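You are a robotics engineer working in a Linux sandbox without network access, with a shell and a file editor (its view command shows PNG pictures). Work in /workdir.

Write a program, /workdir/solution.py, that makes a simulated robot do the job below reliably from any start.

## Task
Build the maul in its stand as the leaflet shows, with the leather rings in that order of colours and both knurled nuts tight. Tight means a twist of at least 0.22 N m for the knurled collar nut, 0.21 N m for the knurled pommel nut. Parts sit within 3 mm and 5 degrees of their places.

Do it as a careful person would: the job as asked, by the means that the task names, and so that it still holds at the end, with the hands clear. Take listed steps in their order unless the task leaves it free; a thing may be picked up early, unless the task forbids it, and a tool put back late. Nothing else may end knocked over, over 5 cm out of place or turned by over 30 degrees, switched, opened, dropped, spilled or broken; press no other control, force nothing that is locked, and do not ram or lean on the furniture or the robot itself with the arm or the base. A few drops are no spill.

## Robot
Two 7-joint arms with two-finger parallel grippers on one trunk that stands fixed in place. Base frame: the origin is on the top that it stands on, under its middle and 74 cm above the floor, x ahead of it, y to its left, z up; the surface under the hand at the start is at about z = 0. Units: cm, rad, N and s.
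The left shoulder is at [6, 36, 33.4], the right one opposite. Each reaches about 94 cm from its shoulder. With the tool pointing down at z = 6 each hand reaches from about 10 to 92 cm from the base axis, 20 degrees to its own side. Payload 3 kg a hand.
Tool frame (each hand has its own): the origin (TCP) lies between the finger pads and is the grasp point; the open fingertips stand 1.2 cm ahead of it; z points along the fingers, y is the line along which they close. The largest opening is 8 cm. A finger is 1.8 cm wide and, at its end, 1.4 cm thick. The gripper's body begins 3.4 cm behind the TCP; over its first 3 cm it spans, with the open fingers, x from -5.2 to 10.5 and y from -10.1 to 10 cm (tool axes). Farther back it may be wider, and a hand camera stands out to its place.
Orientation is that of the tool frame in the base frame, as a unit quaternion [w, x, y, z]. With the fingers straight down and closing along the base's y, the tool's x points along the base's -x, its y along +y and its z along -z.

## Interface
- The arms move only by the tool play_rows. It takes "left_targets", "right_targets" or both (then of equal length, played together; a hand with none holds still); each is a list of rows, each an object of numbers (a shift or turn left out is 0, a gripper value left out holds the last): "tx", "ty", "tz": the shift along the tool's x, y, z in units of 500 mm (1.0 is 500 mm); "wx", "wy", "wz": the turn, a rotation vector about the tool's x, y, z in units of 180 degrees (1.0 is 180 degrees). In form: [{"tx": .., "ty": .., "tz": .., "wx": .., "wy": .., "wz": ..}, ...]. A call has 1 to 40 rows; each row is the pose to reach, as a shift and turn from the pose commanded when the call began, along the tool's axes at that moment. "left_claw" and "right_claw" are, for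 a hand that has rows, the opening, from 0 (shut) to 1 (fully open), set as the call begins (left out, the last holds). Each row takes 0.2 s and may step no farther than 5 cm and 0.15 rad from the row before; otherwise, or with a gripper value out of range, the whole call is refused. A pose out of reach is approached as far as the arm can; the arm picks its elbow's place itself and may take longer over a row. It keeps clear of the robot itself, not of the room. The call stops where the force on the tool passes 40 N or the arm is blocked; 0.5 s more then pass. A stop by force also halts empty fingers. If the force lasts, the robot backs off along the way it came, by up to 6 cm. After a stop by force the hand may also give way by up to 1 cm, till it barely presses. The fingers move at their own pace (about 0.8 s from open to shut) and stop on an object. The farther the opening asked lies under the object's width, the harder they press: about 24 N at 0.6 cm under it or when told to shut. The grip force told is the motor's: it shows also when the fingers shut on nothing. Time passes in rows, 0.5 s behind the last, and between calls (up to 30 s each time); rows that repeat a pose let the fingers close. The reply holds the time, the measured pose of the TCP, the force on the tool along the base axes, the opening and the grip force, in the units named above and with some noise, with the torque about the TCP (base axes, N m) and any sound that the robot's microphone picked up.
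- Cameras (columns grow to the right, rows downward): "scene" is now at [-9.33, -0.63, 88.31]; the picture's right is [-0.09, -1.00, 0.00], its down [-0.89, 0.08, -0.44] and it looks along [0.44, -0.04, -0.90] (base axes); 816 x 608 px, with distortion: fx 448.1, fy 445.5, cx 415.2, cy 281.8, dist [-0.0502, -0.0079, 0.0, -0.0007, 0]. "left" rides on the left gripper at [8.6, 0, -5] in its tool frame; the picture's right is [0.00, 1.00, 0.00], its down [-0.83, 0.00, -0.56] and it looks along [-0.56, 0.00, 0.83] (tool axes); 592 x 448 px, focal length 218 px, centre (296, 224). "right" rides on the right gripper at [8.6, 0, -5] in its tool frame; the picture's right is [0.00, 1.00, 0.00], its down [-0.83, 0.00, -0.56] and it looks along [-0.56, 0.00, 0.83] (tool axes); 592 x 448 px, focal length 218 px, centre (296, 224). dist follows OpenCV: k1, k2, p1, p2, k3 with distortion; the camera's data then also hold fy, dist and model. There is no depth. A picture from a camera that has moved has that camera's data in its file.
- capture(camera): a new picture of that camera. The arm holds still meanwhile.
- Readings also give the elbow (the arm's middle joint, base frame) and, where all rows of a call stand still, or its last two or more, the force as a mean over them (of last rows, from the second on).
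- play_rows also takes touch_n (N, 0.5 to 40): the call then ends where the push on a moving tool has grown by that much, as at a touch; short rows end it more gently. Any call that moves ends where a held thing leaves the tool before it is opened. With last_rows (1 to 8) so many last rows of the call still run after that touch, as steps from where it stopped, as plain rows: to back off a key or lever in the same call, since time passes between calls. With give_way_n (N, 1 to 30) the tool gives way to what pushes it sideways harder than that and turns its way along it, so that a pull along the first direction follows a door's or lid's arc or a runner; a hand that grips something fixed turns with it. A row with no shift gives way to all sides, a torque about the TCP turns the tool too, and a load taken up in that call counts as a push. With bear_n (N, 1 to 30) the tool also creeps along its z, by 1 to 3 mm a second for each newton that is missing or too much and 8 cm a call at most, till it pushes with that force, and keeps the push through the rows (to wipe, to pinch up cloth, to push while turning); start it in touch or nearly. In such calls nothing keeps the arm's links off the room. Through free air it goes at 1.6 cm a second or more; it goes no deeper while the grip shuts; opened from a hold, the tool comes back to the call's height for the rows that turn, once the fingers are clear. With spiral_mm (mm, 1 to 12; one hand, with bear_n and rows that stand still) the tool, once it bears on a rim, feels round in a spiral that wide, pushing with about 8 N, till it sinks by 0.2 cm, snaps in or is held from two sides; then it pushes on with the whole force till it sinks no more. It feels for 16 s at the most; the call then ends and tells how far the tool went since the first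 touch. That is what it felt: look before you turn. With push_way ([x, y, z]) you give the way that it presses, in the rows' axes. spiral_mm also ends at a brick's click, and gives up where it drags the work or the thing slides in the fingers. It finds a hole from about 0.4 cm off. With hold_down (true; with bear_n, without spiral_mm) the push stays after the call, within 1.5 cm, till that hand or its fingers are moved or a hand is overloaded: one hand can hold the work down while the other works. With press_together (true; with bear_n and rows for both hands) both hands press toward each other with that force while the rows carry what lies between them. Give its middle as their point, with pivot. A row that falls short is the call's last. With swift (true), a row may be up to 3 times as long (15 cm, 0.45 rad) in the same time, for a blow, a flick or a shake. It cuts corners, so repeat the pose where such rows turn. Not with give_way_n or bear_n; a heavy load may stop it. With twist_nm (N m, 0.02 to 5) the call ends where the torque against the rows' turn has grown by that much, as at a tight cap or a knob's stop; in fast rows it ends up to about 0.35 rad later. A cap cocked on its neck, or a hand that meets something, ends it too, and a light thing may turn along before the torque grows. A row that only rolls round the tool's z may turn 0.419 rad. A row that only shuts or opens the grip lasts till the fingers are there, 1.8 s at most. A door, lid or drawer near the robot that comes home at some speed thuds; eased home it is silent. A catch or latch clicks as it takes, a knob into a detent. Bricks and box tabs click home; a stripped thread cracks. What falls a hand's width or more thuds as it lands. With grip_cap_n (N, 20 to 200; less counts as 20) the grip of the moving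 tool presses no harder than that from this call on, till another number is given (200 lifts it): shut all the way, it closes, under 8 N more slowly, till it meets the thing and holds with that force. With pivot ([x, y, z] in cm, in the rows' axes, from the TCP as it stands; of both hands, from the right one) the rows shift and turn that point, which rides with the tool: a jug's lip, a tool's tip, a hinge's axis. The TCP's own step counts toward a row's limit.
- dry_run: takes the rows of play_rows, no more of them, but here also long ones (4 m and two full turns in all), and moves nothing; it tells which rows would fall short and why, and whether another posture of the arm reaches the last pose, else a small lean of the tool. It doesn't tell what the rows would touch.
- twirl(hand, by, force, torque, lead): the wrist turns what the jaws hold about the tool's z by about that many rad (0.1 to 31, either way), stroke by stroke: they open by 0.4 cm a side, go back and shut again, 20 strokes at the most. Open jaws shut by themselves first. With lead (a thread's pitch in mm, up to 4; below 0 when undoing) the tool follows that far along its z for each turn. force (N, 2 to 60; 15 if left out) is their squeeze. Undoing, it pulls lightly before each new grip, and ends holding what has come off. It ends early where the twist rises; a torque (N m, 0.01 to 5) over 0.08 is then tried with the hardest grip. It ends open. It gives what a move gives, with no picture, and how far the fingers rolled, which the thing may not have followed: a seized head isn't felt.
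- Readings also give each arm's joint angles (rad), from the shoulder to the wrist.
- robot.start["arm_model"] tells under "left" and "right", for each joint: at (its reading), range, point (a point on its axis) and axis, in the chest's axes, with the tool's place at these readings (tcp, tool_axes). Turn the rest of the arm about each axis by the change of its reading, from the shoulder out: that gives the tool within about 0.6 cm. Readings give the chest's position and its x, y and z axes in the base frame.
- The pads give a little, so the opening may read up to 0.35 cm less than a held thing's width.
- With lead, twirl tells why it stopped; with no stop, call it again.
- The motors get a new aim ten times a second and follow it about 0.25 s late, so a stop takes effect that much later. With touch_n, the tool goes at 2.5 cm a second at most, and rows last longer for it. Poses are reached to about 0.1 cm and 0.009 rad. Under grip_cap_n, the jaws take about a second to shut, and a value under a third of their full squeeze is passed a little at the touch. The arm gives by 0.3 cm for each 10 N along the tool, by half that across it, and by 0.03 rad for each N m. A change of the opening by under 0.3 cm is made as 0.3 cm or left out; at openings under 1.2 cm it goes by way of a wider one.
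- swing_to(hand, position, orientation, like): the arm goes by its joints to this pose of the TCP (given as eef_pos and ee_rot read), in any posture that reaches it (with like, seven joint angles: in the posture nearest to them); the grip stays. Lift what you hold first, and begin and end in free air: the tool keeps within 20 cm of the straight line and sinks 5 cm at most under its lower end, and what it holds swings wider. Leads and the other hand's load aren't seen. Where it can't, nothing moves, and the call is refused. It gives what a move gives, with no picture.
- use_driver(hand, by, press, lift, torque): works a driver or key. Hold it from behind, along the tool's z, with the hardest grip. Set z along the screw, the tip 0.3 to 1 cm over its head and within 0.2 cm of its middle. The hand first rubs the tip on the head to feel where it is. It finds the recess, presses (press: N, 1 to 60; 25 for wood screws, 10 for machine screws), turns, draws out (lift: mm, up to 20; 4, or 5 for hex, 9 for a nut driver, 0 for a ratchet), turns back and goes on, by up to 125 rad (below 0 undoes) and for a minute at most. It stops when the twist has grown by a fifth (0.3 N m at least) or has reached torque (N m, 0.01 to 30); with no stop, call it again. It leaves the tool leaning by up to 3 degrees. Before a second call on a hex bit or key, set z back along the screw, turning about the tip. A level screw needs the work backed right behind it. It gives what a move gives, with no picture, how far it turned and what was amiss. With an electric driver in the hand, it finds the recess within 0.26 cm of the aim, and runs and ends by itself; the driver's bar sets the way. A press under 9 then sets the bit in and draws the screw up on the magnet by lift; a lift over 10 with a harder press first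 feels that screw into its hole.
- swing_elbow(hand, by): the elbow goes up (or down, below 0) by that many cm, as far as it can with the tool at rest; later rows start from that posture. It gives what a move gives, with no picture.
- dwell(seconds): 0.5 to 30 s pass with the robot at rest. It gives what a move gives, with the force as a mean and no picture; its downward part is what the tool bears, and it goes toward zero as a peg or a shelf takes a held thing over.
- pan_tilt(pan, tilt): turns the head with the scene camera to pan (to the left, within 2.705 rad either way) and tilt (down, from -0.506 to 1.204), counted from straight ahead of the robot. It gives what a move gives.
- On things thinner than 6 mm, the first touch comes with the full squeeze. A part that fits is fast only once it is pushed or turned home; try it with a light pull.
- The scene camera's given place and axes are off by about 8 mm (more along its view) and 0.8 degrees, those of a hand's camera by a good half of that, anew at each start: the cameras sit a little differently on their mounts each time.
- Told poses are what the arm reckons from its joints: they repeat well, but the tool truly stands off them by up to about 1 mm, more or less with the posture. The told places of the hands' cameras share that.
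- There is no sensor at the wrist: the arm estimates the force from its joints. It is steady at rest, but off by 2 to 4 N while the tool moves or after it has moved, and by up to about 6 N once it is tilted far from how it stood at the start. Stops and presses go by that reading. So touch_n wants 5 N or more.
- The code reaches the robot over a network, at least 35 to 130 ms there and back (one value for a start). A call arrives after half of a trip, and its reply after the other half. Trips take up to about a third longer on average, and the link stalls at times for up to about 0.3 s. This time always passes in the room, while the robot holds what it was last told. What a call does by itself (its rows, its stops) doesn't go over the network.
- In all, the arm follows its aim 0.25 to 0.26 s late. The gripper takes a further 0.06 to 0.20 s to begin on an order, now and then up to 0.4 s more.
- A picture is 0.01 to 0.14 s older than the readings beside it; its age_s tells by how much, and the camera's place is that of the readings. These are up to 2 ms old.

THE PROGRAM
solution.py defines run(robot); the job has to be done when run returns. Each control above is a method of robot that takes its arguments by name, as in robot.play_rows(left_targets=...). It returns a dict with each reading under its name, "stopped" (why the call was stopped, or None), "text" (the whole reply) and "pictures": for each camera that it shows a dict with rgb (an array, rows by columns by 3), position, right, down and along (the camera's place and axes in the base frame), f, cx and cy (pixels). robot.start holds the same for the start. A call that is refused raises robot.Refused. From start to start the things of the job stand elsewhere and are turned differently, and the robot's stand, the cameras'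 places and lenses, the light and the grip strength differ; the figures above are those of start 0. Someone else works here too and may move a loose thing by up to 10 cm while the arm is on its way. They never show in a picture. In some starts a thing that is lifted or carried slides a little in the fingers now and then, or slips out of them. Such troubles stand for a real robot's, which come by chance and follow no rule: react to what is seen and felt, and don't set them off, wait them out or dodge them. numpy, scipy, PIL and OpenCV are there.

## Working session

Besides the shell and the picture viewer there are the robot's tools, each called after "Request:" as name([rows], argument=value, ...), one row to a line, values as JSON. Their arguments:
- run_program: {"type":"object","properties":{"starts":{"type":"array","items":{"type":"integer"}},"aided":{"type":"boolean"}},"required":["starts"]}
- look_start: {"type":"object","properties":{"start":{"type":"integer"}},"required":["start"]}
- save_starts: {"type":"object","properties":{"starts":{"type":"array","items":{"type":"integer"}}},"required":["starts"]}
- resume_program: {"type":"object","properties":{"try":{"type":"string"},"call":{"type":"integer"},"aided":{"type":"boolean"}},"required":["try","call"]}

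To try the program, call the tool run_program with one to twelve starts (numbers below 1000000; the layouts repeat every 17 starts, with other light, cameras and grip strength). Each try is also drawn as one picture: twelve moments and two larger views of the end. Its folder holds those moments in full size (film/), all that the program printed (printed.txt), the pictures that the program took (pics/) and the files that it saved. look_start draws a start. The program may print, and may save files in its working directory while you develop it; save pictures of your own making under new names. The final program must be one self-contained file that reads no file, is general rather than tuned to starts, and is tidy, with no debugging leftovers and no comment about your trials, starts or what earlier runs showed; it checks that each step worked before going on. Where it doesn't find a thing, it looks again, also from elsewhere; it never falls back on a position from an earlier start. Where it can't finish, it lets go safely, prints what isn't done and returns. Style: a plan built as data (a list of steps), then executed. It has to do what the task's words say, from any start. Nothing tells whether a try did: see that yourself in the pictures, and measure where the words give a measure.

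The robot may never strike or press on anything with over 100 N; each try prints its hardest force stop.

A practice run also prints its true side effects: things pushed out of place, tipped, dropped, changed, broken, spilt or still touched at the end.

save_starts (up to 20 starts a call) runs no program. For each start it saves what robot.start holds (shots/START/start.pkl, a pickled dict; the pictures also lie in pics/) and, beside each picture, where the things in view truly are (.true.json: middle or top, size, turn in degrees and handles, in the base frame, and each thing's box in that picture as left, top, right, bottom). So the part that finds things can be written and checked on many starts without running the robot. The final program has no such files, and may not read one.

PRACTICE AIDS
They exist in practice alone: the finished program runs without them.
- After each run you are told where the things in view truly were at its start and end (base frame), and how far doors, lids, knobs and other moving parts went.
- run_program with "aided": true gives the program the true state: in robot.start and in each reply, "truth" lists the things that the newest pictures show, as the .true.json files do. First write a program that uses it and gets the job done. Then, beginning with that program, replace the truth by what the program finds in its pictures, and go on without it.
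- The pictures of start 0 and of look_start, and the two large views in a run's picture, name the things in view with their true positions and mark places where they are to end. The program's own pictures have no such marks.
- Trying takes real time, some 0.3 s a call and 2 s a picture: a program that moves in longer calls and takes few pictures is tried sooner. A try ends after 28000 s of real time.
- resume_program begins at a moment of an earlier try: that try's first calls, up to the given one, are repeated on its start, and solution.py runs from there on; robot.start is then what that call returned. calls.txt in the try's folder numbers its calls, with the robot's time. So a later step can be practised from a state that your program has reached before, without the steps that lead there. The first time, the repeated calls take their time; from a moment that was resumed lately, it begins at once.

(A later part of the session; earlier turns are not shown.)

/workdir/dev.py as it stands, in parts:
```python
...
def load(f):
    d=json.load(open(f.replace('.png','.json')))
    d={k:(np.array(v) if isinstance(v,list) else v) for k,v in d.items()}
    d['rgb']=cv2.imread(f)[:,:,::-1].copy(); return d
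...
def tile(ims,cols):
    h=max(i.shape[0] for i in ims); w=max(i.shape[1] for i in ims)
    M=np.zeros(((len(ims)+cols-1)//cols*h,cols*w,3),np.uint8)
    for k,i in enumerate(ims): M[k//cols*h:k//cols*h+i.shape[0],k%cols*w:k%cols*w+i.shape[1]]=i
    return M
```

```bash
cd /workdir && cat src/a_geom.py src/b_kin.py
```

```text
import itertools

import cv2
import numpy as np
from scipy.ndimage import maximum_filter
from scipy.optimize import least_squares
from scipy.sparse.csgraph import dijkstra
from scipy.spatial.transform import Rotation

# ---------------------------------------------------------------- geometry

UP = np.array([0.0, 0.0, 1.0])
TOOL_DOWN = np.diag([-1.0, 1.0, -1.0])


def rot(vector):
    return Rotation.from_rotvec(vector).as_matrix()


def rotvec(matrix):
    return Rotation.from_matrix(matrix).as_rotvec()


def tool_axes(yaw, tilt=0.0):
    """Fingers down with the camera looking along yaw; tilt swings the fingers that way."""
    return rot([0, 0, yaw]) @ rot([0, -tilt, 0]) @ TOOL_DOWN


def heading(angle):
    return np.array([np.cos(angle), np.sin(angle), 0.0])


def bearing(vector):
    return float(np.arctan2(vector[1], vector[0]))


def wrap(angle, period=2 * np.pi):
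    return (angle + period / 2) % period - period / 2


def at(point, z):
    return np.array([point[0], point[1], z], float)


def unit(vectors):
    return vectors / np.maximum(np.linalg.norm(vectors, axis=-1, keepdims=True), 1e-9)


def gap(a, b):
    """Distance between two points as seen from above."""
    return float(np.hypot(a[0] - b[0], a[1] - b[1]))


def spokes(count):
    angles = np.arange(count) * 2 * np.pi / count
    return np.stack([np.cos(angles), np.sin(angles), np.zeros(count)], 1)


def circle(centre, radius, count=48):
    """Points and outward normals of a level circle."""
    normals = spokes(count)
    return np.asarray(centre) + radius * normals, normals


def hexagon(centre, across, yaw, count=7):
    """Points and outward normals of a level hexagon with one flat facing yaw."""
    normals = np.repeat(spokes(6) @ rot([0, 0, -yaw]), count, 0)
    along = np.tile(np.linspace(-0.21, 0.21, count), 6)[:, None] * np.cross(UP, normals)
    return np.asarray(centre) + across * (normals / 2 + along), normals


# ---------------------------------------------------------------- kinematics


class Chain:
    """Kinematics of one arm; every method takes one set of joint angles or a batch of them."""

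    def __init__(self, model, chest, chest_axes):
        self.ref = np.array(model["at"])
        self.low, self.high = np.array(model["range"]).T
        self.points = np.array(model["point"]) @ chest_axes + chest
        self.axes = unit(np.array(model["axis"]) @ chest_axes)
        self.tcp = np.array(model["tcp"]) @ chest_axes + chest
        self.tool_ref = (np.array(model["tool_axes"]) @ chest_axes).T
        self.shoulder = self.points[0]
        self.skew = np.cross(np.eye(3), self.axes[:, None])

    def links(self, q):
        """Turn and shift of each link from the reference posture, the fixed base first."""
        angle = (np.asarray(q) - self.ref)[..., None, None]
        own = np.eye(3) + np.sin(angle) * self.skew + (1 - np.cos(angle)) * (self.skew @ self.skew)
        moved = self.points[..., None] - own @ self.points[..., None]
        turns = np.zeros(angle.shape[:-3] + (8, 3, 3)) + np.eye(3)
        shifts = np.zeros(angle.shape[:-3] + (8, 3, 1))
        for j in range(7):
            turns[..., j + 1, :, :] = turns[..., j, :, :] @ own[..., j, :, :]
            shifts[..., j + 1, :, :] = shifts[..., j, :, :] + turns[..., j, :, :] @ moved[..., j, :, :]
        return turns, shifts[..., 0]

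    def tool(self, q):
        turns, shifts = self.links(q)
        return turns[..., 7, :, :] @ self.tcp + shifts[..., 7, :], turns[..., 7, :, :] @ self.tool_ref

    def solve(self, q, pos, axes, rounds):
        """Smallest joint change that brings the tool to a pose; also the miss in cm and the agility."""
        for step in range(rounds + 1):
            turns, shifts = self.links(q)
            tcp = turns[:, 7] @ self.tcp + shifts[:, 7]
            twist = rotvec(axes @ (turns[:, 7] @ self.tool_ref).transpose(0, 2, 1))
            error = np.concatenate([(pos - tcp) / 40, twist], 1)
            spin = (turns[:, :7] @ self.axes[..., None])[..., 0]
            lever = tcp[:, None] - (turns[:, :7] @ self.points[..., None])[..., 0] - shifts[:, :7]
            jacobian = np.concatenate([np.cross(spin, lever) / 40, spin], 2)
            square = jacobian.transpose(0, 2, 1) @ jacobian
            if step == rounds:
                return q, 40 * np.linalg.norm(error, axis=1), np.sqrt(np.abs(np.linalg.det(square)))
            change = (jacobian @ np.linalg.solve(square + 1e-3 * np.eye(6), error[..., None]))[..., 0]
            q = q + change / np.maximum(1, np.abs(change).max(1, keepdims=True) / 0.4)
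            middle = (self.low[6] + self.high[6]) / 2
            if rounds > 10:
                q[:, 6] = middle + wrap(q[:, 6] - middle)
                q[:, :6] = np.clip(q[:, :6], self.low[:6] + 0.15, self.high[:6] - 0.15)

    def slack(self, q):
        """How far the joint nearest to an end stop is from it."""
        return np.minimum(q - self.low, self.high - q).min(-1)

    def seeds(self, pos, count, rng):
        """Elbow-up postures that face each of the given places, from plain to wide-swung."""
        reach = np.repeat(pos - self.shoulder, count, 0)
        spread = np.tile(np.linspace(0, 1, count) ** 0.5, len(pos))[:, None]
        q = rng.uniform(-1, 1, (len(reach), 7)) * spread * [1.4, 0.9, 1.4, 0.6, 1.6, 0.7, 0.0]
        q += [0.0, 0.1, 0.0, 2.2, 0.0, 1.0, -0.8]
        q[:, 0] += np.arctan2(reach[:, 1], reach[:, 0]) * self.axes[0, 2]
        return q

    def body(self):
        """Balls that wrap the arm in its reference posture, as rows of link, centre and radius."""
        shoulder, _, upper_end, elbow, wrist, _, _ = self.points
        upper = unit(upper_end - shoulder)
        fore = self.axes[4] * np.sign(self.axes[4] @ (wrist - elbow))
        side, hinge, tool = self.axes[1], self.axes[3], self.tool_ref[:, 2]
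        bend = self.axes[5] * np.sign(self.axes[0, 2])
        roll = self.tcp + ((wrist - self.tcp) @ tool) * tool
        balls = [(0, at(shoulder, z) + [x, y, 0], r) for x, y, z, r in
                 [(0, 0, 9, 7), (0, 0, 1, 8), (-8, 4, 2, 7), (-8, -4, 2, 7), (-6, 0, 8, 7)]]
        balls += [(1, at(shoulder, z), 6.2) for z in (16, 22)]
        for s in (-1, 1):
            balls += [(1, shoulder + s * 7.5 * side, 6.3), (1, shoulder + s * 3.5 * side - 7 * UP, 6.2),
                      (2, shoulder + s * 3.5 * side + 7 * upper, 6.2), (3, elbow + s * 5.5 * hinge, 6.0),
                      (3, (elbow + shoulder + 25 * upper) / 2 + s * 3 * hinge, 6.0),
                      (4, (elbow + wrist - 30 * fore) / 2 + s * 3 * hinge, 6.0)]
        balls += [(2, shoulder + d * upper, 6.2) for d in (13, 19, 25)]
        balls += [(5, wrist - d * fore + s * bend, r) for d, s, r in
                  [(29, 0, 6.2), (23, 0, 6.2), (18, 3.5, 5.5), (12, 7.5, 4.5), (6, 8.5, 4.5), (0, 7.5, 5.8)]]
        balls += [(6, wrist + 0.5 * bend, 5.6), (6, (wrist + roll) / 2, 5.2)]
        balls += [(6, roll + d * tool, 5.0) for d in (-5, -1, 3, 7)]
        hand = [(0, y, z, 3.1) for y in (-7.8, -4, 0, 4, 7.8) for z in (-6, -9)]
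        hand += [(-3.3, 0, -7, 2.9), (9.2, 0, -5.8, 2.0), (6.2, 0, -7.7, 1.6), (3.8, 0, -8.8, 1.6), (0, 6, -13, 3.4), (0, -6, -13, 3.4)]
        return balls + self.on_tool(hand)

    def on_tool(self, balls):
        return [(7, self.tcp + self.tool_ref @ ball[:3], ball[3]) for ball in balls]

    def place(self, balls, q):
        """Centres of the balls in each posture, and their radii."""
        link, centres, radii = map(np.array, zip(*balls))
        turns, shifts = self.links(q)
        return np.einsum("...sij,sj->...si", turns[..., link, :, :], centres) + shifts[..., link, :], radii


def ball_gaps(centres, radii, others, other_radii):
    """Smallest gap between two sets of balls, for each posture."""
    square = ((centres ** 2).sum(-1)[..., None] + (others ** 2).sum(-1)[..., None, :]
              - 2 * centres @ np.swapaxes(others, -1, -2))
    return (np.sqrt(np.maximum(square, 0)) - radii[:, None] - other_radii).min((-1, -2))


def solid(origin, yaw, faces):
    """A convex body from faces given as (outward normal, a point on the face) in its own axes."""
    turn = rot([0, 0, yaw])
    normals = unit(np.array([face[0] for face in faces], float)) @ turn.T
    points = np.array([face[1] for face in faces], float) @ turn.T + at(origin, 0)
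    return normals, (normals * points).sum(1)


class Room:
    """What the arms keep clear of: upright posts (x, y, radius, top) and convex solids."""

    def __init__(self):
        self.posts = {}
        self.solids = {}

    def gaps(self, centres, radii, ignore=()):
        least = np.full(centres.shape[:-1], 50.0)
        for name, (x, y, radius, top) in self.posts.items():
            if name not in ignore:
                out, over = np.hypot(centres[..., 0] - x, centres[..., 1] - y) - radius, centres[..., 2] - top
                outside = np.hypot(np.maximum(out, 0), np.maximum(over, 0))
                least = np.minimum(least, outside + np.minimum(np.maximum(out, over), 0))
        for name, (normals, offsets) in self.solids.items():
            if name not in ignore:
                least = np.minimum(least, (centres @ normals.T - offsets).max(-1))
        return (least - radii).min(-1)
```

```bash
cd /workdir && cat src/c_arm.py devlib.py proto.py mk.sh dev.py
```

```text
# ---------------------------------------------------------------- moving an arm


class Halt(Exception):
    """The job cannot go on."""


class Retry(Exception):
    """A step went wrong in a way that a fresh attempt may cure."""


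class Arm:
    """One arm: its readings, the pose last commanded, and motions that are checked before they run."""

    SELF_MARGIN = 2.5
    MIN_SLACK = 0.1

    def __init__(self, robot, readings, name, room):
        self.robot, self.readings, self.name, self.room = robot, readings, name, room
        self.chain = Chain(readings["arm_model"][name], np.array(readings["chest position"]),
                           np.array(readings["chest axes"]))
        self.balls = self.chain.body()
        self.rng = np.random.default_rng(0)
        self.aim = self.pos, self.axes
        self.other = None
        self.load = []
        self.mount = np.zeros(6)

    @property
    def pos(self):
        return np.array(self.readings[self.name + "_eef_pos"], float)

    @property
    def axes(self):
        return Rotation.from_quat(np.roll(self.readings[self.name + "_ee_rot"], -1)).as_matrix()

    @property
    def joints(self):
        return np.array(self.readings[self.name + "_joint angles"], float)

    @property
    def width(self):
        return self.readings[self.name + "_width"]

    @property
    def force(self):
        return np.array(self.readings[self.name + "_force"], float)

    @property
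    def moment(self):
        return np.array(self.readings[self.name + "_moment"], float)

    def send(self, control, **arguments):
        try:
            reply = getattr(self.robot, control)(**arguments)
        except self.robot.Refused as refusal:
            raise Retry(f"{control} was refused: {refusal}") from None
        self.readings.update(reply)
        return reply

    # Rows

    def rows(self, poses):
        pos, axes = self.aim
        keys = ("tx", "ty", "tz", "wx", "wy", "wz")
        return [dict(zip(keys, map(float, [*((p - pos) @ axes / 50), *(rotvec(axes.T @ a) / np.pi)])))
                for p, a in poses]

    def follow(self, poses, opening=None, **options):
        """Play the poses as rows; true if the last one was reached with no stop."""
        if opening is not None:
            options[self.name + "_claw"] = float(np.clip(opening / 8, 0, 1))
        for first in range(0, len(poses), 40):
            batch = poses[first:first + 40]
            reply = self.send("play_rows", **{self.name + "_targets": self.rows(batch)}, **options)
            pos, axes = batch[-1]
            turned = np.linalg.norm(rotvec(axes.T @ self.axes)) < 0.02
            short = "out of reach" in reply["text"] or np.linalg.norm(pos - self.pos) > 0.8
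            if reply["stopped"] or short or "bear_n" in options:
                self.aim = self.pos, axes if turned else self.axes
                return False
            self.aim = pos, axes
        return True

    def line(self, pos, axes=None, pace=4.0, **options):
        """Move straight to a pose, easing in and out, by at most pace cm a row."""
        start, start_axes = self.aim
        turn = rotvec(start_axes.T @ (start_axes if axes is None else axes))
        count = int(np.ceil(np.pi / 2 * max(np.linalg.norm(pos - start) / pace, np.linalg.norm(turn) / 0.13, 0.1)))
        shares = (1 - np.cos(np.pi * np.arange(1, count + 1) / count)) / 2
        return self.follow([(start + s * (pos - start), start_axes @ rot(s * turn)) for s in [*shares, 1.0]],
                           **options)

    def reach(self, pos, axes=None, **options):
        if not self.line(pos, axes, **options):
            raise Retry(f"the {self.name} hand was held up on its way")

    def settle(self, pos, within=0.035):
        """Work off the last fraction of a millimetre that friction leaves, as seen from above."""
        for _ in range(5):
            miss = at(pos - self.pos, 0)
            if np.linalg.norm(miss) < within:
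                return
            self.reach(self.aim[0] + 0.7 * miss)

    def touch_down(self, z, force=6.0, pace=0.4):
        """Sink to a height; true if nothing was met."""
        return self.line(at(self.aim[0], z), pace=pace, touch_n=force)

    def grip(self, opening, **options):
        self.follow([self.aim] * 2, opening, **options)

    # Clearance and planning

    def clearance(self, q, opening=None, ignore=()):
        """Room left around the arm and its load in each posture, in cm."""
        half = (self.width if opening is None else opening) / 2
        fingers = [(x, s * (half + y), z, r) for s in (-1, 1)
                   for x, y, z, r in [(0.4, 0.7, 0.5, 0.8), (-0.4, 0.7, 0.5, 0.8), (0, 1, -0.9, 1.2), (0, 1.7, -2.4, 1.4)]]
        balls = self.balls + self.chain.on_tool(fingers + self.load)
        link = np.array([ball[0] for ball in balls])
        centres, radii = self.chain.place(balls, q)
        others, other_radii = self.other.chain.place(self.other.balls, self.other.joints)
        moving, far, near = link >= 2, link >= 6, link <= 1
        bulky = moving & (np.arange(len(balls)) < len(self.balls))
        return np.min([self.room.gaps(centres[:, moving], radii[moving], ignore),
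                       (centres[:, bulky, 2] - radii[bulky]).min(1) + 1.0,
                       ball_gaps(centres[:, moving], radii[moving], others, other_radii) - self.SELF_MARGIN,
                       ball_gaps(centres[:, far], radii[far], centres[:, near], radii[near]) - self.SELF_MARGIN], 0)

    def trace(self, q, pos, axes, opening, ignore):
        """Follow tool paths from postures as the controller would: end postures and the worst margins."""
        room, slack, agility = np.full((3, len(q)), np.inf)
        for step in range(pos.shape[1]):
            q, miss, nimble = self.chain.solve(q, pos[:, step], axes[:, step], 3)
            room = np.minimum(room, np.where(miss < 0.1, self.clearance(q, opening, ignore), -50))
            slack, agility = np.minimum(slack, self.chain.slack(q)), np.minimum(agility, nimble)
        return q, room, slack, agility

    def rank(self, paths, opening=None, ignore=(), bias=0.0, seeds=6):
        """Ways to run the given tool paths, best first, as (merit, path number, first posture)."""
        pos = np.array([[p for p, _ in path] for path in paths])
        axes = np.array([[a for _, a in path] for path in paths])
        number = np.repeat(np.arange(len(paths)), seeds)
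        q = self.chain.seeds(pos[:, -1], seeds, self.rng)
        q, miss, _ = self.chain.solve(q, pos[number, -1], axes[number, -1], 30)
        q, number = q[miss < 0.05], number[miss < 0.05]
        if not len(q):
            return []
        q, room, slack, agility = self.trace(q, pos[number, ::-1], axes[number, ::-1], opening, ignore)
        merit = (np.minimum(room, 1.5) + 0.4 * np.minimum(room, 4.0) + 4 * np.minimum(slack, 0.35)
                 + 2 * np.minimum(agility, 0.6) - 0.5 * np.abs(q[:, 4]) - 0.5 * np.abs(wrap(q[:, 2]))
                 - 0.1 * np.abs(q - self.joints).max(1) + (np.zeros(len(paths)) + bias)[number])
        good = np.flatnonzero((room > 0) & (slack > self.MIN_SLACK) & (agility > 0.08))
        return [(merit[i], number[i], q[i]) for i in good[np.argsort(-merit[good])]]

    def can_follow(self, path, opening=None, ignore=()):
        """Whether the tool path can be run from the present posture."""
        _, room, slack, _ = self.trace(self.joints[None], np.array([[p for p, _ in path]]),
                                       np.array([[a for _, a in path]]), opening, ignore)
        return room[0] > -0.3 and slack[0] > 0.03

    def route(self, goal):
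        """Postures leading to the goal, found among random ones with the hand held high."""
        ends = np.array([self.joints, goal])
        wanted = min(2.5, self.clearance(ends).min() - 0.3)

        def free(a, b):
            q = np.linspace(a, b, int(np.abs(a - b).max() / 0.04) + 2)
            return self.clearance(q).min() > wanted and self.chain.tool(q)[1][:, 2, 2].max() < steepest

        steepest = max(-0.85, self.chain.tool(ends)[1][:, 2, 2].max() + 0.1)
        if free(*ends):
            return [goal]
        q = ends[0] + self.rng.uniform(-0.15, 1.15, (300, 1)) * (ends[1] - ends[0])
        pos, axes = self.chain.tool(q + self.rng.normal(0, 0.2, q.shape))
        pos[:, 2] = self.rng.uniform(26, 48, len(q))
        upright = np.array([tool_axes(bearing(-a[:, 0])) for a in axes])
        q, miss, _ = self.chain.solve(q, pos, upright, 15)
        nodes = np.concatenate([ends, q[(miss < 0.1) & (self.clearance(q) > wanted)]])
        lengths = np.linalg.norm(nodes[:, None] - nodes, axis=2) + 0.5
        known = set()
        for _ in range(400):
            before = dijkstra(lengths, indices=1, return_predecessors=True)[1]
            if before[0] < 0:
                break
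            way = [0]
            while way[-1] != 1:
                way.append(before[way[-1]])
            for a, b in zip(way, way[1:]):
                if (a, b) not in known and not free(nodes[a], nodes[b]):
                    lengths[a, b] = lengths[b, a] = np.inf
                    break
                known.add((a, b))
            else:
                return list(nodes[way[1:]])
        raise Retry(f"the {self.name} arm finds no clear way")

    def swing(self, goal, pose=None):
        """Travel by the joints to a posture, in legs short enough to keep to the checked route."""
        stops = [self.joints]
        for posture in self.route(goal):
            for legs in range(1, 8):
                way = self.chain.tool(np.linspace(stops[-1], posture, 2 * legs + 1))[0]
                bulge = way[1::2] - (way[:-1:2] + way[2::2]) / 2
                if np.linalg.norm(bulge, axis=1).max() < 9 and bulge[:, 2].min() > -3:
                    break
            stops += list(np.linspace(stops[-1], posture, legs + 1)[1:])
        for posture in stops[1:]:
            pos, axes = pose if pose is not None and posture is stops[-1] else self.chain.tool(posture)
            orientation = np.roll(Rotation.from_matrix(axes).as_quat(), 1)
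            reply = self.send("swing_to", hand=self.name, position=pos.tolist(), orientation=orientation.tolist(),
                              like=posture.tolist())
            if reply["stopped"] or np.linalg.norm(self.pos - pos) > 1.0:
                self.aim = self.pos, self.axes
                raise Retry(f"the {self.name} arm was stopped on its way")
            self.aim = pos, axes

class Spy:
    def __init__(s,robot,verbose=True): s.r=robot; s.start=robot.start; s.Refused=robot.Refused; s.n=0; s.verbose=verbose
    def __getattr__(s,k):
        def f(**a):
            t=getattr(s.r,k)(**a); s.n+=1
            h=a.get('hand') or ('left' if 'left_targets' in a else 'right' if 'right_targets' in a else None)
            extra=[l[:230] for l in t['text'].split('\n') if not l.startswith(('left_','right_','clock','chest','head pan','left joints','right joints','taken'))]
            if h and 'clock' in t and (s.verbose or extra):
                print(f"#{s.n} {t['clock']} {k[:5]} {h[0]}",t[h+'_eef_pos'],'F',t[h+'_force'],'M',t[h+'_moment'],'w',t[h+'_width'],t[h+'_grip_force'],*extra, ('dq',np.abs(np.array(a['like'])-t[h+'_joint angles']).max().round(2)) if 'like' in a else '')
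            elif extra: print(f'#{s.n}',k,*extra)
            return t
        return f
def show_truth(robot,*names):
    for x in robot.capture(camera='scene')['truth']:
        if any(n in x['name'] for n in names): print('   TRUE',x['name'],x['centre'],x['yaw'],x['tilt'],x['foot_top_z'])
def mkarms(robot):
    room=Room(); rd=dict(robot.start)
    L,R=Arm(robot,rd,'left',room),Arm(robot,rd,'right',room); L.other,R.other=R,L
    return room,L,R
def goto(arm,poses,**k):
    o=arm.rank([[p] for p in poses],**k); m,i,q=o[0]; arm.swing(q,poses[i])
def park(arm):
    s=np.sign(arm.chain.shoulder[1]); a=s*2.0
    goto(arm,[(at(arm.chain.shoulder+45*heading(a),40),tool_axes(a))],seeds=1)
def setup(robot,S,leaf):
    room,L,R=mkarms(robot)
    room.solids['wall']=solid(S,0,[((-1,0,0),(36.5,0,0))])
    room.posts['foot']=(0,0,6,7)
    room.solids['bracket']=solid((0,0),0,[((1,0,0),(7,0,0)),((-1,0,0),(-10,0,0)),((0,1,0),(0,2.8,0)),((0,-1,0),(0,-2.8,0)),((0,0,1),(0,0,11))])
    room.solids['pole']=solid((0,0),0,[((1,0,.2),(3,0,11)),((-1,0,-.2),(-2.5,0,11)),((0,1,0),(0,2.3,0)),((0,-1,0),(0,-2.3,0))])
    room.solids['leaf']=solid(leaf,0,[((-.866,0,.5),(-10.5,0,0)),((0,0,1),(0,0,27.5)),((0,1,0),(0,22,0)),((0,-1,0),(0,-22,0))])
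    room.solids['leaf2']=solid(S,0,[((-.866,0,.5),(14,0,0)),((0,0,1),(0,0,27.5)),((0,1,0),(0,-52,0))])
    room.solids['stand']=solid(S,0,[((1,0,0),(3.4,0,0)),((-1,0,0),(-3.4,0,0)),((0,1,0),(0,5.8,0)),((0,-1,0),(0,-5.8,0)),((0,0,1),(0,0,2))])
    room.posts['rod']=(*S,.8,22)
    return room,L,R
YAWS=np.radians(np.arange(0,360,15))
def put(robot,arm,S,xy,r,h,gz,seat,name):
    op=2*r+1.4
    P=[[(at(xy,z),tool_axes(y)) for z in (15,10,gz)] for y in YAWS]
    m,i,q=arm.rank(P,op)[0]; arm.swing(q,P[i][0])
    arm.reach(at(xy,gz+4),opening=op); robot.capture(camera=arm.name)
    arm.touch_down(gz); arm.grip(0); arm.reach(at(xy,15))
    arm.load=[(0,0,gz-z,r) for z in np.arange(h/2 if h<3 else 2,h,2)]
    P=[[(at(S,z),tool_axes(y)) for z in (24+gz,19)] for y in YAWS]
    m,i,q=arm.rank(P,ignore=('rod',))[0]; arm.swing(q,P[i][0]); arm.load=[]
    robot.capture(camera=arm.name)
    arm.reach(at(S,22.2+gz)); arm.settle(at(S,0))
    arm.touch_down(max(19,seat+gz-.1)); robot.capture(camera=arm.name)
    if name=='pommel': return
    arm.grip(op); arm.reach(at(S,27)); show_truth(robot,'core',name)
#!/bin/sh
cat src/a_geom.py src/b_kin.py src/c_arm.py devlib.py proto.py "$1" > solution.py
import json,cv2,numpy as np,glob
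def load(f):
    d=json.load(open(f.replace('.png','.json')))
    d={k:(np.array(v) if isinstance(v,list) else v) for k,v in d.items()}
    d['rgb']=cv2.imread(f)[:,:,::-1].copy(); return d
def crop(f,x0,y0,x1,y1,s,gain=1.0,flip=True):
    i=cv2.imread(f)
    if flip:i=i[::-1,::-1]
    return np.clip(cv2.resize(i[y0:y1,x0:x1],None,fx=s,fy=s,interpolation=cv2.INTER_CUBIC)*gain,0,255).astype(np.uint8)
def tile(ims,cols):
    h=max(i.shape[0] for i in ims); w=max(i.shape[1] for i in ims)
    M=np.zeros(((len(ims)+cols-1)//cols*h,cols*w,3),np.uint8)
    for k,i in enumerate(ims): M[k//cols*h:k//cols*h+i.shape[0],k%cols*w:k%cols*w+i.shape[1]]=i
    return M
```

```bash
cd /workdir && cat tmpview.py t1.py t3.py t10.py; cat r2.py; python3 -c "
import json
d=json.load(open('shots/500/pics/000_scene.true.json'))
print(d.keys())
for t in d['things']: print(t)
print(json.load(open('shots/500/pics/000_scene.json')))
print(json.load(open('shots/500/pics/000_left.json')))
"
```

```text
exec(open('src/a_geom.py').read())
from dev import *
class View:
    def __init__(s,pic,mount=np.zeros(6)):
        s.rgb=pic['rgb'].astype(np.float32); s.pic=pic
        s.R0=np.stack([pic['right'],pic['down'],pic['along']],1); s.p0=np.array(pic['position'])
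        u,_,v=np.linalg.svd(s.R0); s.R0=u@v
        s.set(mount)
    def set(s,m):
        s.R=s.R0@rot(m[3:]); s.p=s.p0+s.R0@m[:3]
    def project(s,P):
        c=(P-s.p)@s.R
        return c[...,:2]/np.maximum(c[...,2:],1e-3)*s.pic['f']+[s.pic['cx']-.5,s.pic['cy']-.5]
    def sample(s,uv):
        uv=uv.astype(np.float32)
        return cv2.remap(s.rgb,uv[...,0],uv[...,1],cv2.INTER_CUBIC,borderMode=cv2.BORDER_REPLICATE)
    def edges(s,P,N,reach=4):
        uv=s.project(P); t=unit(s.project(P+0.01*np.cross(UP,N))-uv); n=np.stack([t[:,1],-t[:,0]],1)
        n*=np.sign(((s.project(P+.01*N)-uv)*n).sum(1))[:,None]
        o=np.arange(-reach-1,reach+1.01,.25)
        I=sum(s.sample(uv[:,None]+o[None,:,None]*n[:,None]+k*t[:,None]) for k in(-1,0,1))/3
        g=np.linalg.norm(I[:,8:]-I[:,:-8],axis=2); k=g.argmax(1); 
        w=np.maximum(g-0.7*g.max(1,keepdims=True),0)*(abs(np.arange(g.shape[1])-k[:,None])<7)
        off=(w*o[4:-4]).sum(1)/w.sum(1)
        return uv+off[:,None]*n,n
exec(open('tmpview.py').read())
p='runs/004_start1/pics/'
V=[View(load(p+f'{k:03d}_left.png')) for k in (32,34,36,39,29,16,14)]
objs=[([42.9,25.7,.8],2.4),([26.9,2.3,1],1.6),([27.4,31.3,1],1.6),([44,.7,1],1.6),([36.7,-7,1],1.6),([28.1,15.9,.8],1.7),([29.4,24.6,1.6],1.87),([26.9,-13.1,1],1.6)]
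m=np.zeros(6); X=np.array([o[0][:2]+[o[1]] for o in objs])
for it,reach in enumerate((10,8,6,4,3,2,2)):
    obs=[]
    for v in V:
        v.set(m)
        for j,(c,r) in enumerate(objs):
            P,N=circle(at(X[j],c[2]),X[j,2]); uv=v.project(P)
            if uv.min()<3 or uv[:,0].max()>589 or uv[:,1].max()>290: continue
            obs.append((v,j,*v.edges(P,N,reach)))
    def f(x):
        o=[]
        for v in V:v.set(x[:6])
        Y=x[6:].reshape(-1,3) if it>3 else X
        for v,j,e,n in obs:
            o.append(((v.project(circle(at(Y[j],objs[j][0][2]),Y[j,2])[0])-e)*n).sum(1))
        o.append(((Y[:,:2]-[q[0][:2] for q in objs])*10).ravel())
        return np.concatenate(o)
    r=least_squares(f,np.r_[m,X.ravel()] if it>3 else m,loss='cauchy',f_scale=reach/4); m=r.x[:6]
    if it>3:X=r.x[6:].reshape(-1,3)
    print(m.round(4),np.median(abs(r.fun)),len(obs))
print(X.round(3))
np.save('m1.npy',m)
for v in V:v.set(m)
ims=[]
for z in (1.0,1.8):
  for v in V[:4]:
    g=np.stack(np.meshgrid(-np.arange(-7,7,.03)+4,-np.arange(-5,5,.03)+36)[::-1]+(np.full((334,467),z),),-1)
    ims.append(np.clip(v.sample(v.project(g))[:,:,::-1]*1.8,0,255).astype(np.uint8))
cv2.imwrite('v/a.png',tile(ims,4))
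def fit(views,model,x,reaches=(6,4,3,2,2)):
    x=np.array(x,float)
    for reach in reaches:
        E=[v.edges(*model(x),reach) for v in views]
        r=least_squares(lambda x:np.concatenate([((v.project(model(x)[0])-e)*n).sum(1) for v,(e,n) in zip(views,E)]),x,loss='cauchy',f_scale=reach/4); x=r.x
    return x.round(3),np.median(abs(r.fun)).round(2)
S=V[1:4]
print('inner',fit(S,lambda x:hexagon(x[:3],x[3],x[4]),[36,3.8,2,3.5,np.pi/2-.03]))
print('outer',fit(S,lambda x:hexagon(x[:3],x[3],x[4]),[36,3.8,2,5.3,np.pi/2-.03]))
for a,b in((1,1),(-1,1),(1,-1),(-1,-1)):
    print('bolt',fit(V[2:4],lambda x:circle(x[:3],x[3]),[36+a*2.2,3.8+b*4.6,1.6,.55],(10,8,6,4,3,3)))
print('collar',fit([V[0],V[1],V[3]],lambda x:circle(x[:3],x[3]),[29.4,24.6,1.6,1.65]))
print('collar hole',fit([V[0],V[1],V[3]],lambda x:circle(x[:3],x[3]),[29.4,24.6,1.6,.6]))
print('ring hole',fit([V[2],V[5],V[3]],lambda x:circle(x[:3],x[3]),[36.7,-7,1,.45],(3,2,2)))
print('ring',fit([V[2],V[5],V[3]],lambda x:circle(x[:3],x[3]),[44,.7,1,1.6],(3,2,2)))
print('butt hole',fit([V[0],V[1],V[3]],lambda x:circle(x[:3],x[3]),[28.1,15.9,.8,.45],(3,2,2)))
print('washer hole',fit([V[4],V[1],V[3]],lambda x:circle(x[:3],x[3]),[42.9,25.7,.8,.65],(3,2,2)))
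print('pommel',fit([V[0],V[1],V[2],V[3]],lambda x:circle(x[:3],x[3]),[34.8,16.3,1.8,1.4],(3,2,2)))
C=[View(load(p+f'{k:03d}_left.png'),m) for k in (22,25,27)]
print('foot',fit(C,lambda x:hexagon(x[:3],x[3],x[4]),[59.9,31.3,1,3.4,np.radians(-16)],(3,2,2)))
ims=[]
for v in C:
    g=np.stack([np.full((1100,200),59.9),*np.meshgrid(31.3-np.arange(-2,2,.02),21-np.arange(0,22,.02))],-1)
    i=np.clip(v.sample(v.project(g))[:,:,::-1]*1.5,0,255).astype(np.uint8).copy()
    for z in range(21): cv2.putText(i,f'- {z}',(0,int((21-z)*50)+4),0,.4,(0,0,255),1)
    ims.append(i)
cv2.imwrite('v/b.png',tile(ims,3))
print('----')
for z in (2.2,2.5):
  print('inner',fit(S,lambda x:hexagon(x[:3],x[3],x[4]),[36,4.22,z,3.55,np.pi/2],(4,3,2,2)))
  print('outer',fit(S,lambda x:hexagon(x[:3],x[3],x[4]),[36,4.22,z,5.3,np.pi/2],(4,3,2,2)))
for a,b in((1,1),(-1,1),(1,-1),(-1,-1)):
    print('bolt',fit(V[2:4],lambda x:circle(x[:3],x[3]),[36+a*2.2,4.22+b*4.5,1.8,.55],(4,3,3)))
ims=[]
for z in (1.4,2.3):
  for v in V[1:4]:
    g=np.stack(np.meshgrid(-np.arange(-6.5,6.5,.02)+4.22,-np.arange(-4,4,.02)+36)[::-1]+(np.full((400,650),z),),-1)
    i=np.clip(v.sample(v.project(g))[:,:,::-1]*1.8,0,255).astype(np.uint8).copy()
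    for k in range(-6,7):
        for l in range(-4,5): cv2.circle(i,(325+k*50,200+l*50),1,(0,0,255),-1)
    ims.append(i)
cv2.imwrite('v/a.png',tile(ims,3))
exec(open('src/a_geom.py').read())
from dev import *
def proj(p,P):
    c=(P-p['position'])@np.stack([p['right'],p['down'],p['along']],1); x=c[...,:2]/c[...,2:]
    k1,k2,p1,p2,k3=p['dist']; r=(x**2).sum(-1,keepdims=True); x=x*(1+k1*r+k2*r*r)
    return x*[p['f'],p['fy']]+[p['cx'],p['cy']]
def ortho(p,x0,x1,y0,y1,z,s):
    X,Y=np.meshgrid(np.arange(x1,x0,-s),np.arange(y1,y0,-s),indexing='ij'); G=np.stack([X,Y,X*0+z],-1)
    uv=proj(p,G).astype(np.float32); return cv2.remap(p['rgb'],uv[...,0],uv[...,1],cv2.INTER_LINEAR),G
ims=[]
for i in range(17):
    p=load(f'shots/{i}/pics/000_scene.png'); T=json.load(open(f'shots/{i}/pics/000_scene.true.json'))['things']
    o,G=ortho(p,5,48,-30,70,1.5,.25); f=o.astype(float)+3
    g=np.log(f[...,1]/f[...,0])+np.log(f[...,1]/f[...,2]); g=cv2.blur(np.minimum(g,np.log(f[...,1]/f[...,0])),(24,16)); k=np.unravel_index(g.argmax(),g.shape)
    m=(np.log(f[...,1]/f[...,0])>g.max()*.6)&(np.linalg.norm(G-G[k],axis=2)<9); c=G[m].mean(0)
    L=[t for t in T if t['name']=='maul leaflet']
    rel=np.array([t['centre'][:2] for t in T if any(n in t['name'] for n in('ring','nut','head','core','washer','butt'))])-c[:2]
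    print(i,c[:2].round(1),(np.array(L[0]['centre'])-c)[:2].round(1) if L else None,rel.min(0).round(0),rel.max(0).round(0), [(t['name'],np.round(t['centre']-c,0)) for n in ('scene','right') for t in json.load(open(f'shots/{i}/pics/000_{n}.true.json'))['things'] if 'leaflet' in t['name'] and 'maul' not in t['name']])
    if i in(0,1,2,3,4,7,8,9,12,14,15,16): ims.append(ortho(p,c[0]-40,c[0]+45,c[1]-80,c[1]+50,0,.25)[0][:340,:520,::-1])
cv2.imwrite('v/a.png',tile(ims,3))
exec(open('tmpview.py').read())
m=np.load('m1.npy')
A=View(load('runs/014_start1/pics/126_left.png'),m); B=View(load('runs/014_start1/pics/123_left.png'),m)
def ray(v,X,Y):
    u=591-(380+X/3-.5); w=447-(120+Y/3-.5)
    d=v.R@np.array([(u-v.pic['cx']+.5)/v.pic['f'],(w-v.pic['cy']+.5)/v.pic['f'],1]); return v.p,unit(d)
def sray(f,u,w):
    p=load(f); x=np.array([(u-p['cx'])/p['f'],(w-p['cy'])/p['fy']]); y=x.copy()
    for _ in range(5): r=y@y; y=x/(1+p['dist'][0]*r+p['dist'][1]*r*r)
    return p['position'],unit(y[0]*p['right']+y[1]*p['down']+p['along'])
def tri(*R):
    M=sum(np.eye(3)-np.outer(d,d) for p,d in R); return np.linalg.solve(M,sum((np.eye(3)-np.outer(d,d))@p for p,d in R)).round(2)
f='shots/14/pics/000_scene.png'
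print('FL top',tri(ray(A,380,222),ray(B,216,292),sray(f,300+370/3,300+413/3)))
print('FR top',tri(ray(A,230,233),ray(B,120,297),sray(f,300+457/3,300+428/3)))
print('FL bot',tri(ray(A,380,266),ray(B,216,323)))
def onz(r,z): return (r[0]+r[1]*(z-r[0][2])/r[1][2]).round(2)
def ony(r,y): return (r[0]+r[1]*(y-r[0][1])/r[1][1]).round(2)
def onx(r,x): return (r[0]+r[1]*(x-r[0][0])/r[1][0]).round(2)
for n,(X,Y) in dict(FLt=(380,222),FLb=(380,266),footb=(400,484),foott=(400,370),lowFL=(445,340),poleFLb=(375,222),poleFLt=(385,0)).items(): print(n,[ony(ray(A,X,Y),y) for y in (1.5,2.5,3.5)])
print(onz(ray(A,400,484),0),onz(sray(f,300+380/3,300+408/3),1))
print('---')
import pickle
def proj(p,P,m):
    R0=np.stack([p['right'],p['down'],p['along']],1); R=R0@rot(m[3:]); c=(P-p['position']-R0@m[:3])@R; x=c[...,:2]/c[...,2:]
    k1,k2,p1,p2,k3=p['dist']; r=(x**2).sum(-1,keepdims=True); x=x*(1+k1*r+k2*r*r)
    return x*[p['f'],p['fy']]+[p['cx'],p['cy']]
ims=[]
for s in (14,9,3,5):
    p=load(f'shots/{s}/pics/000_scene.png'); T=json.load(open(f'shots/{s}/pics/000_scene.true.json'))['things']
    T=[t for t in T if 'leather' in t['name'] or 'washer' in t['name'] or 'butt' in t['name']]
    P=np.array([t['centre'] for t in T]); U=np.array([[(t['box'][0]+t['box'][2])/2,(t['box'][1]+t['box'][3])/2] for t in T])
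    r=least_squares(lambda m:np.r_[(proj(p,P,m)-U).ravel(),m[:3]/.8,m[3:]/.014],np.zeros(6),loss='soft_l1'); print(s,r.x.round(3),np.abs(r.fun).mean())
    for z in (10.8,4.6):
        X,Y=np.meshgrid(np.arange(14,-12,-.05),np.arange(10,-10,-.05),indexing='ij'); uv=(proj(p,np.stack([X,Y,X*0+z],-1),r.x)-.5).astype(np.float32)
        i=np.clip(cv2.remap(p['rgb'],uv[...,0],uv[...,1],cv2.INTER_CUBIC)[:,:,::-1]*1.4,0,255).astype(np.uint8).copy()
        for x in range(-10,14,2):
            for y in range(-8,10,2): cv2.circle(i,((10-y)*20,(14-x)*20),3 if x==y==0 else 1,(0,0,255),-1)
        ims.append(i)
cv2.imwrite('v/a.png',tile(ims[::2]+ims[1::2],4))
def run(robot):
    raw=robot; robot=Spy(robot,False); S=np.array([36.,4.5]); room,L,R=setup(robot,S,(61,-.6))
    arm=R; arm.robot=raw; y=bearing(-arm.axes[:,0])+.5
    arm.line(at(S,22.6),tool_axes(y)); arm.grip(0); out=[arm.force[2]]
    for z in np.arange(22.4,20.9,-.2):
        arm.line(at(S,z)); out.append((round(z,1),arm.pos[2],arm.force[2]))
    print([tuple(map(float,np.atleast_1d(o))) for o in out]); arm.grip(4.2); arm.aim=arm.pos,arm.axes
    arm.line(at(S,21.85))
    for op in (4.2,0):
      for th in (.1,.17,.24,.31,.38,.45,.55):
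        res=[]
        for k in range(4):
            y0=y+.37*k
            arm.line(at(S,21.85),tool_axes(y0),opening=4.2); arm.grip(op); m0=arm.moment[2]
            ok=arm.line(at(S,21.85),tool_axes(y0-.7),twist_nm=th)
            res.append((float(m0),'-' if ok else round(float(wrap(y0-bearing(-arm.axes[:,0]))),2),float(arm.moment[2]))); arm.grip(4.2)
        print(op,th,res)
    show_truth(robot,'pommel','collar')
dict_keys(['time_s', 'things'])
{'name': 'maul core', 'centre': [38.1, 32.3, 10.2], 'size': [3.4, 3.9, 20.4], 'yaw': -179.0, 'tilt': 0, 'foot_top_z': [0.0, 20.4], 'box': [247, 241, 287, 302]}
{'name': 'wide brass washer', 'centre': [43.7, 3.0, 0.4], 'size': [4.8, 4.8, 0.8], 'yaw': -160.0, 'tilt': 0, 'foot_top_z': [0.0, 0.8], 'box': [402, 267, 423, 287]}
{'name': 'nylon head', 'centre': [31.9, 23.4, 3.0], 'size': [5.2, 5.2, 6.0], 'yaw': 40.0, 'tilt': 0, 'foot_top_z': [0.0, 6.0], 'box': [296, 298, 327, 333]}
{'name': 'black leather ring', 'centre': [23.6, 13.4, 0.5], 'size': [3.2, 3.2, 1.0], 'yaw': 14.0, 'tilt': 0, 'foot_top_z': [0.0, 1.0], 'box': [348, 352, 365, 369]}
{'name': 'cream leather ring', 'centre': [19.2, 21.5, 0.5], 'size': [3.2, 3.2, 1.0], 'yaw': 10.0, 'tilt': 0, 'foot_top_z': [0.0, 1.0], 'box': [305, 371, 322, 388]}
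{'name': 'brown leather ring', 'centre': [56.8, -28.5, 0.5], 'size': [3.2, 3.2, 1.0], 'yaw': -153.0, 'tilt': 0, 'foot_top_z': [0.0, 1.0], 'box': [541, 227, 557, 240]}
{'name': 'brown leather ring', 'centre': [35.0, -6.7, 0.5], 'size': [3.2, 3.2, 1.0], 'yaw': -113.0, 'tilt': 0, 'foot_top_z': [0.0, 1.0], 'box': [448, 305, 464, 321]}
{'name': 'red leather ring', 'centre': [26.5, 5.8, 0.5], 'size': [3.2, 3.2, 1.0], 'yaw': -19.0, 'tilt': 0, 'foot_top_z': [0.0, 1.0], 'box': [387, 340, 403, 356]}
{'name': 'brown leather ring', 'centre': [26.4, -4.4, 0.5], 'size': [3.2, 3.2, 1.0], 'yaw': -171.0, 'tilt': 0, 'foot_top_z': [0.0, 1.0], 'box': [438, 343, 453, 359]}
{'name': 'brown leather ring', 'centre': [43.2, -8.6, 0.5], 'size': [3.2, 3.2, 1.0], 'yaw': -16.0, 'tilt': 0, 'foot_top_z': [0.0, 1.0], 'box': [458, 273, 473, 288]}
{'name': 'cream leather ring', 'centre': [23.1, -18.8, 0.5], 'size': [3.2, 3.2, 1.0], 'yaw': -20.0, 'tilt': 0, 'foot_top_z': [0.0, 1.0], 'box': [509, 361, 526, 377]}
{'name': 'black leather ring', 'centre': [36.8, -21.7, 0.5], 'size': [3.2, 3.2, 1.0], 'yaw': -62.0, 'tilt': 0, 'foot_top_z': [0.0, 1.0], 'box': [519, 300, 534, 316]}
{'name': 'butt plate', 'centre': [43.9, 39.0, 0.4], 'size': [3.4, 3.4, 0.8], 'yaw': -118.0, 'tilt': 0, 'foot_top_z': [0.0, 0.8], 'box': [246, 263, 262, 278]}
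{'name': 'knurled collar nut', 'centre': [43.7, 25.5, 0.8], 'size': [3.8, 3.8, 1.6], 'yaw': -91.0, 'tilt': 0, 'foot_top_z': [0.0, 1.6], 'box': [304, 264, 321, 282]}
{'name': 'knurled pommel nut', 'centre': [46.9, 32.4, 1.1], 'size': [2.8, 2.8, 2.2], 'yaw': -121.0, 'tilt': 0, 'foot_top_z': [0.0, 2.2], 'box': [277, 252, 292, 266]}
{'name': 'maul leaflet', 'centre': [59.5, 7.0, 13.3], 'size': [42.0, 19.3, 26.5], 'yaw': -91.0, 'tilt': 0, 'foot_top_z': [0.0, 26.5], 'box': [291, 114, 497, 258]}
{'position': [-8.87, 0.31, 88.7], 'right': [0.0426, -0.9991, 0.0], 'down': [-0.8687, -0.0371, -0.494], 'along': [0.4935, 0.0211, -0.8695], 'f': 459.6, 'cx': 415.2, 'cy': 281.8, 'fy': 457.1, 'dist': [-0.0502, -0.0079, 0.0, -0.0007, 0], 'model': 'radial', 'age_s': 0.044}
{'position': [44.18, 41.61, 29.6], 'right': [-0.0, 1.0, 0.0008], 'down': [0.8275, -0.0004, 0.5614], 'along': [0.5614, 0.0006, -0.8275], 'f': 217.6, 'cx': 296.0, 'cy': 224.0, 'age_s': 0.037}
```

View /workdir/shots/500/pics/000_scene.png

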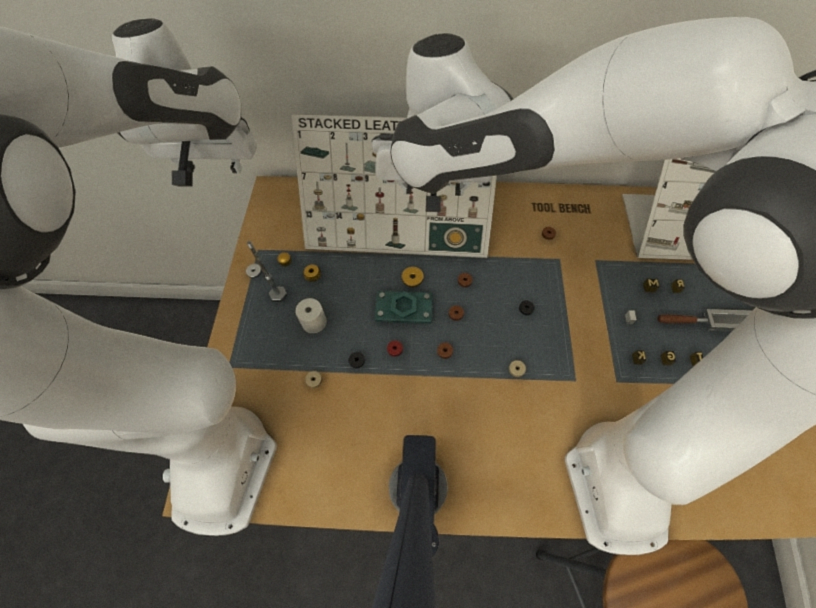

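```bash
cd /workdir && cat > t13.py <<'EOF'
exec(open('src/a_geom.py').read())
from dev import *
def proj(p,P):
    c=(P-p['position'])@np.stack([p['right'],p['down'],p['along']],1); x=c[...,:2]/c[...,2:]
    k1,k2,p1,p2,k3=p['dist']; r=(x**2).sum(-1,keepdims=True); x=x*(1+k1*r+k2*r*r)
    return x*[p['f'],p['fy']]+[p['cx'],p['cy']]
S=list(range(17,37))+list(range(500,520))+list(range(900000,900020))
ims=[]
for s in S:
    p=load(f'shots/{s}/pics/000_scene.png')
    i=cv2.resize(p['rgb'][100:470,150:680,::-1],None,fx=.6,fy=.6,interpolation=cv2.INTER_AREA).copy()
    cv2.putText(i,f'{s} L{s%17}',(2,14),0,.5,(0,0,255),1)
    ims.append(i)
cv2.imwrite('v/a.png',tile(ims[:30],5)); cv2.imwrite('v/b.png',tile(ims[30:],5))
EOF
python3 t13.py
```

```text
(no output)
```

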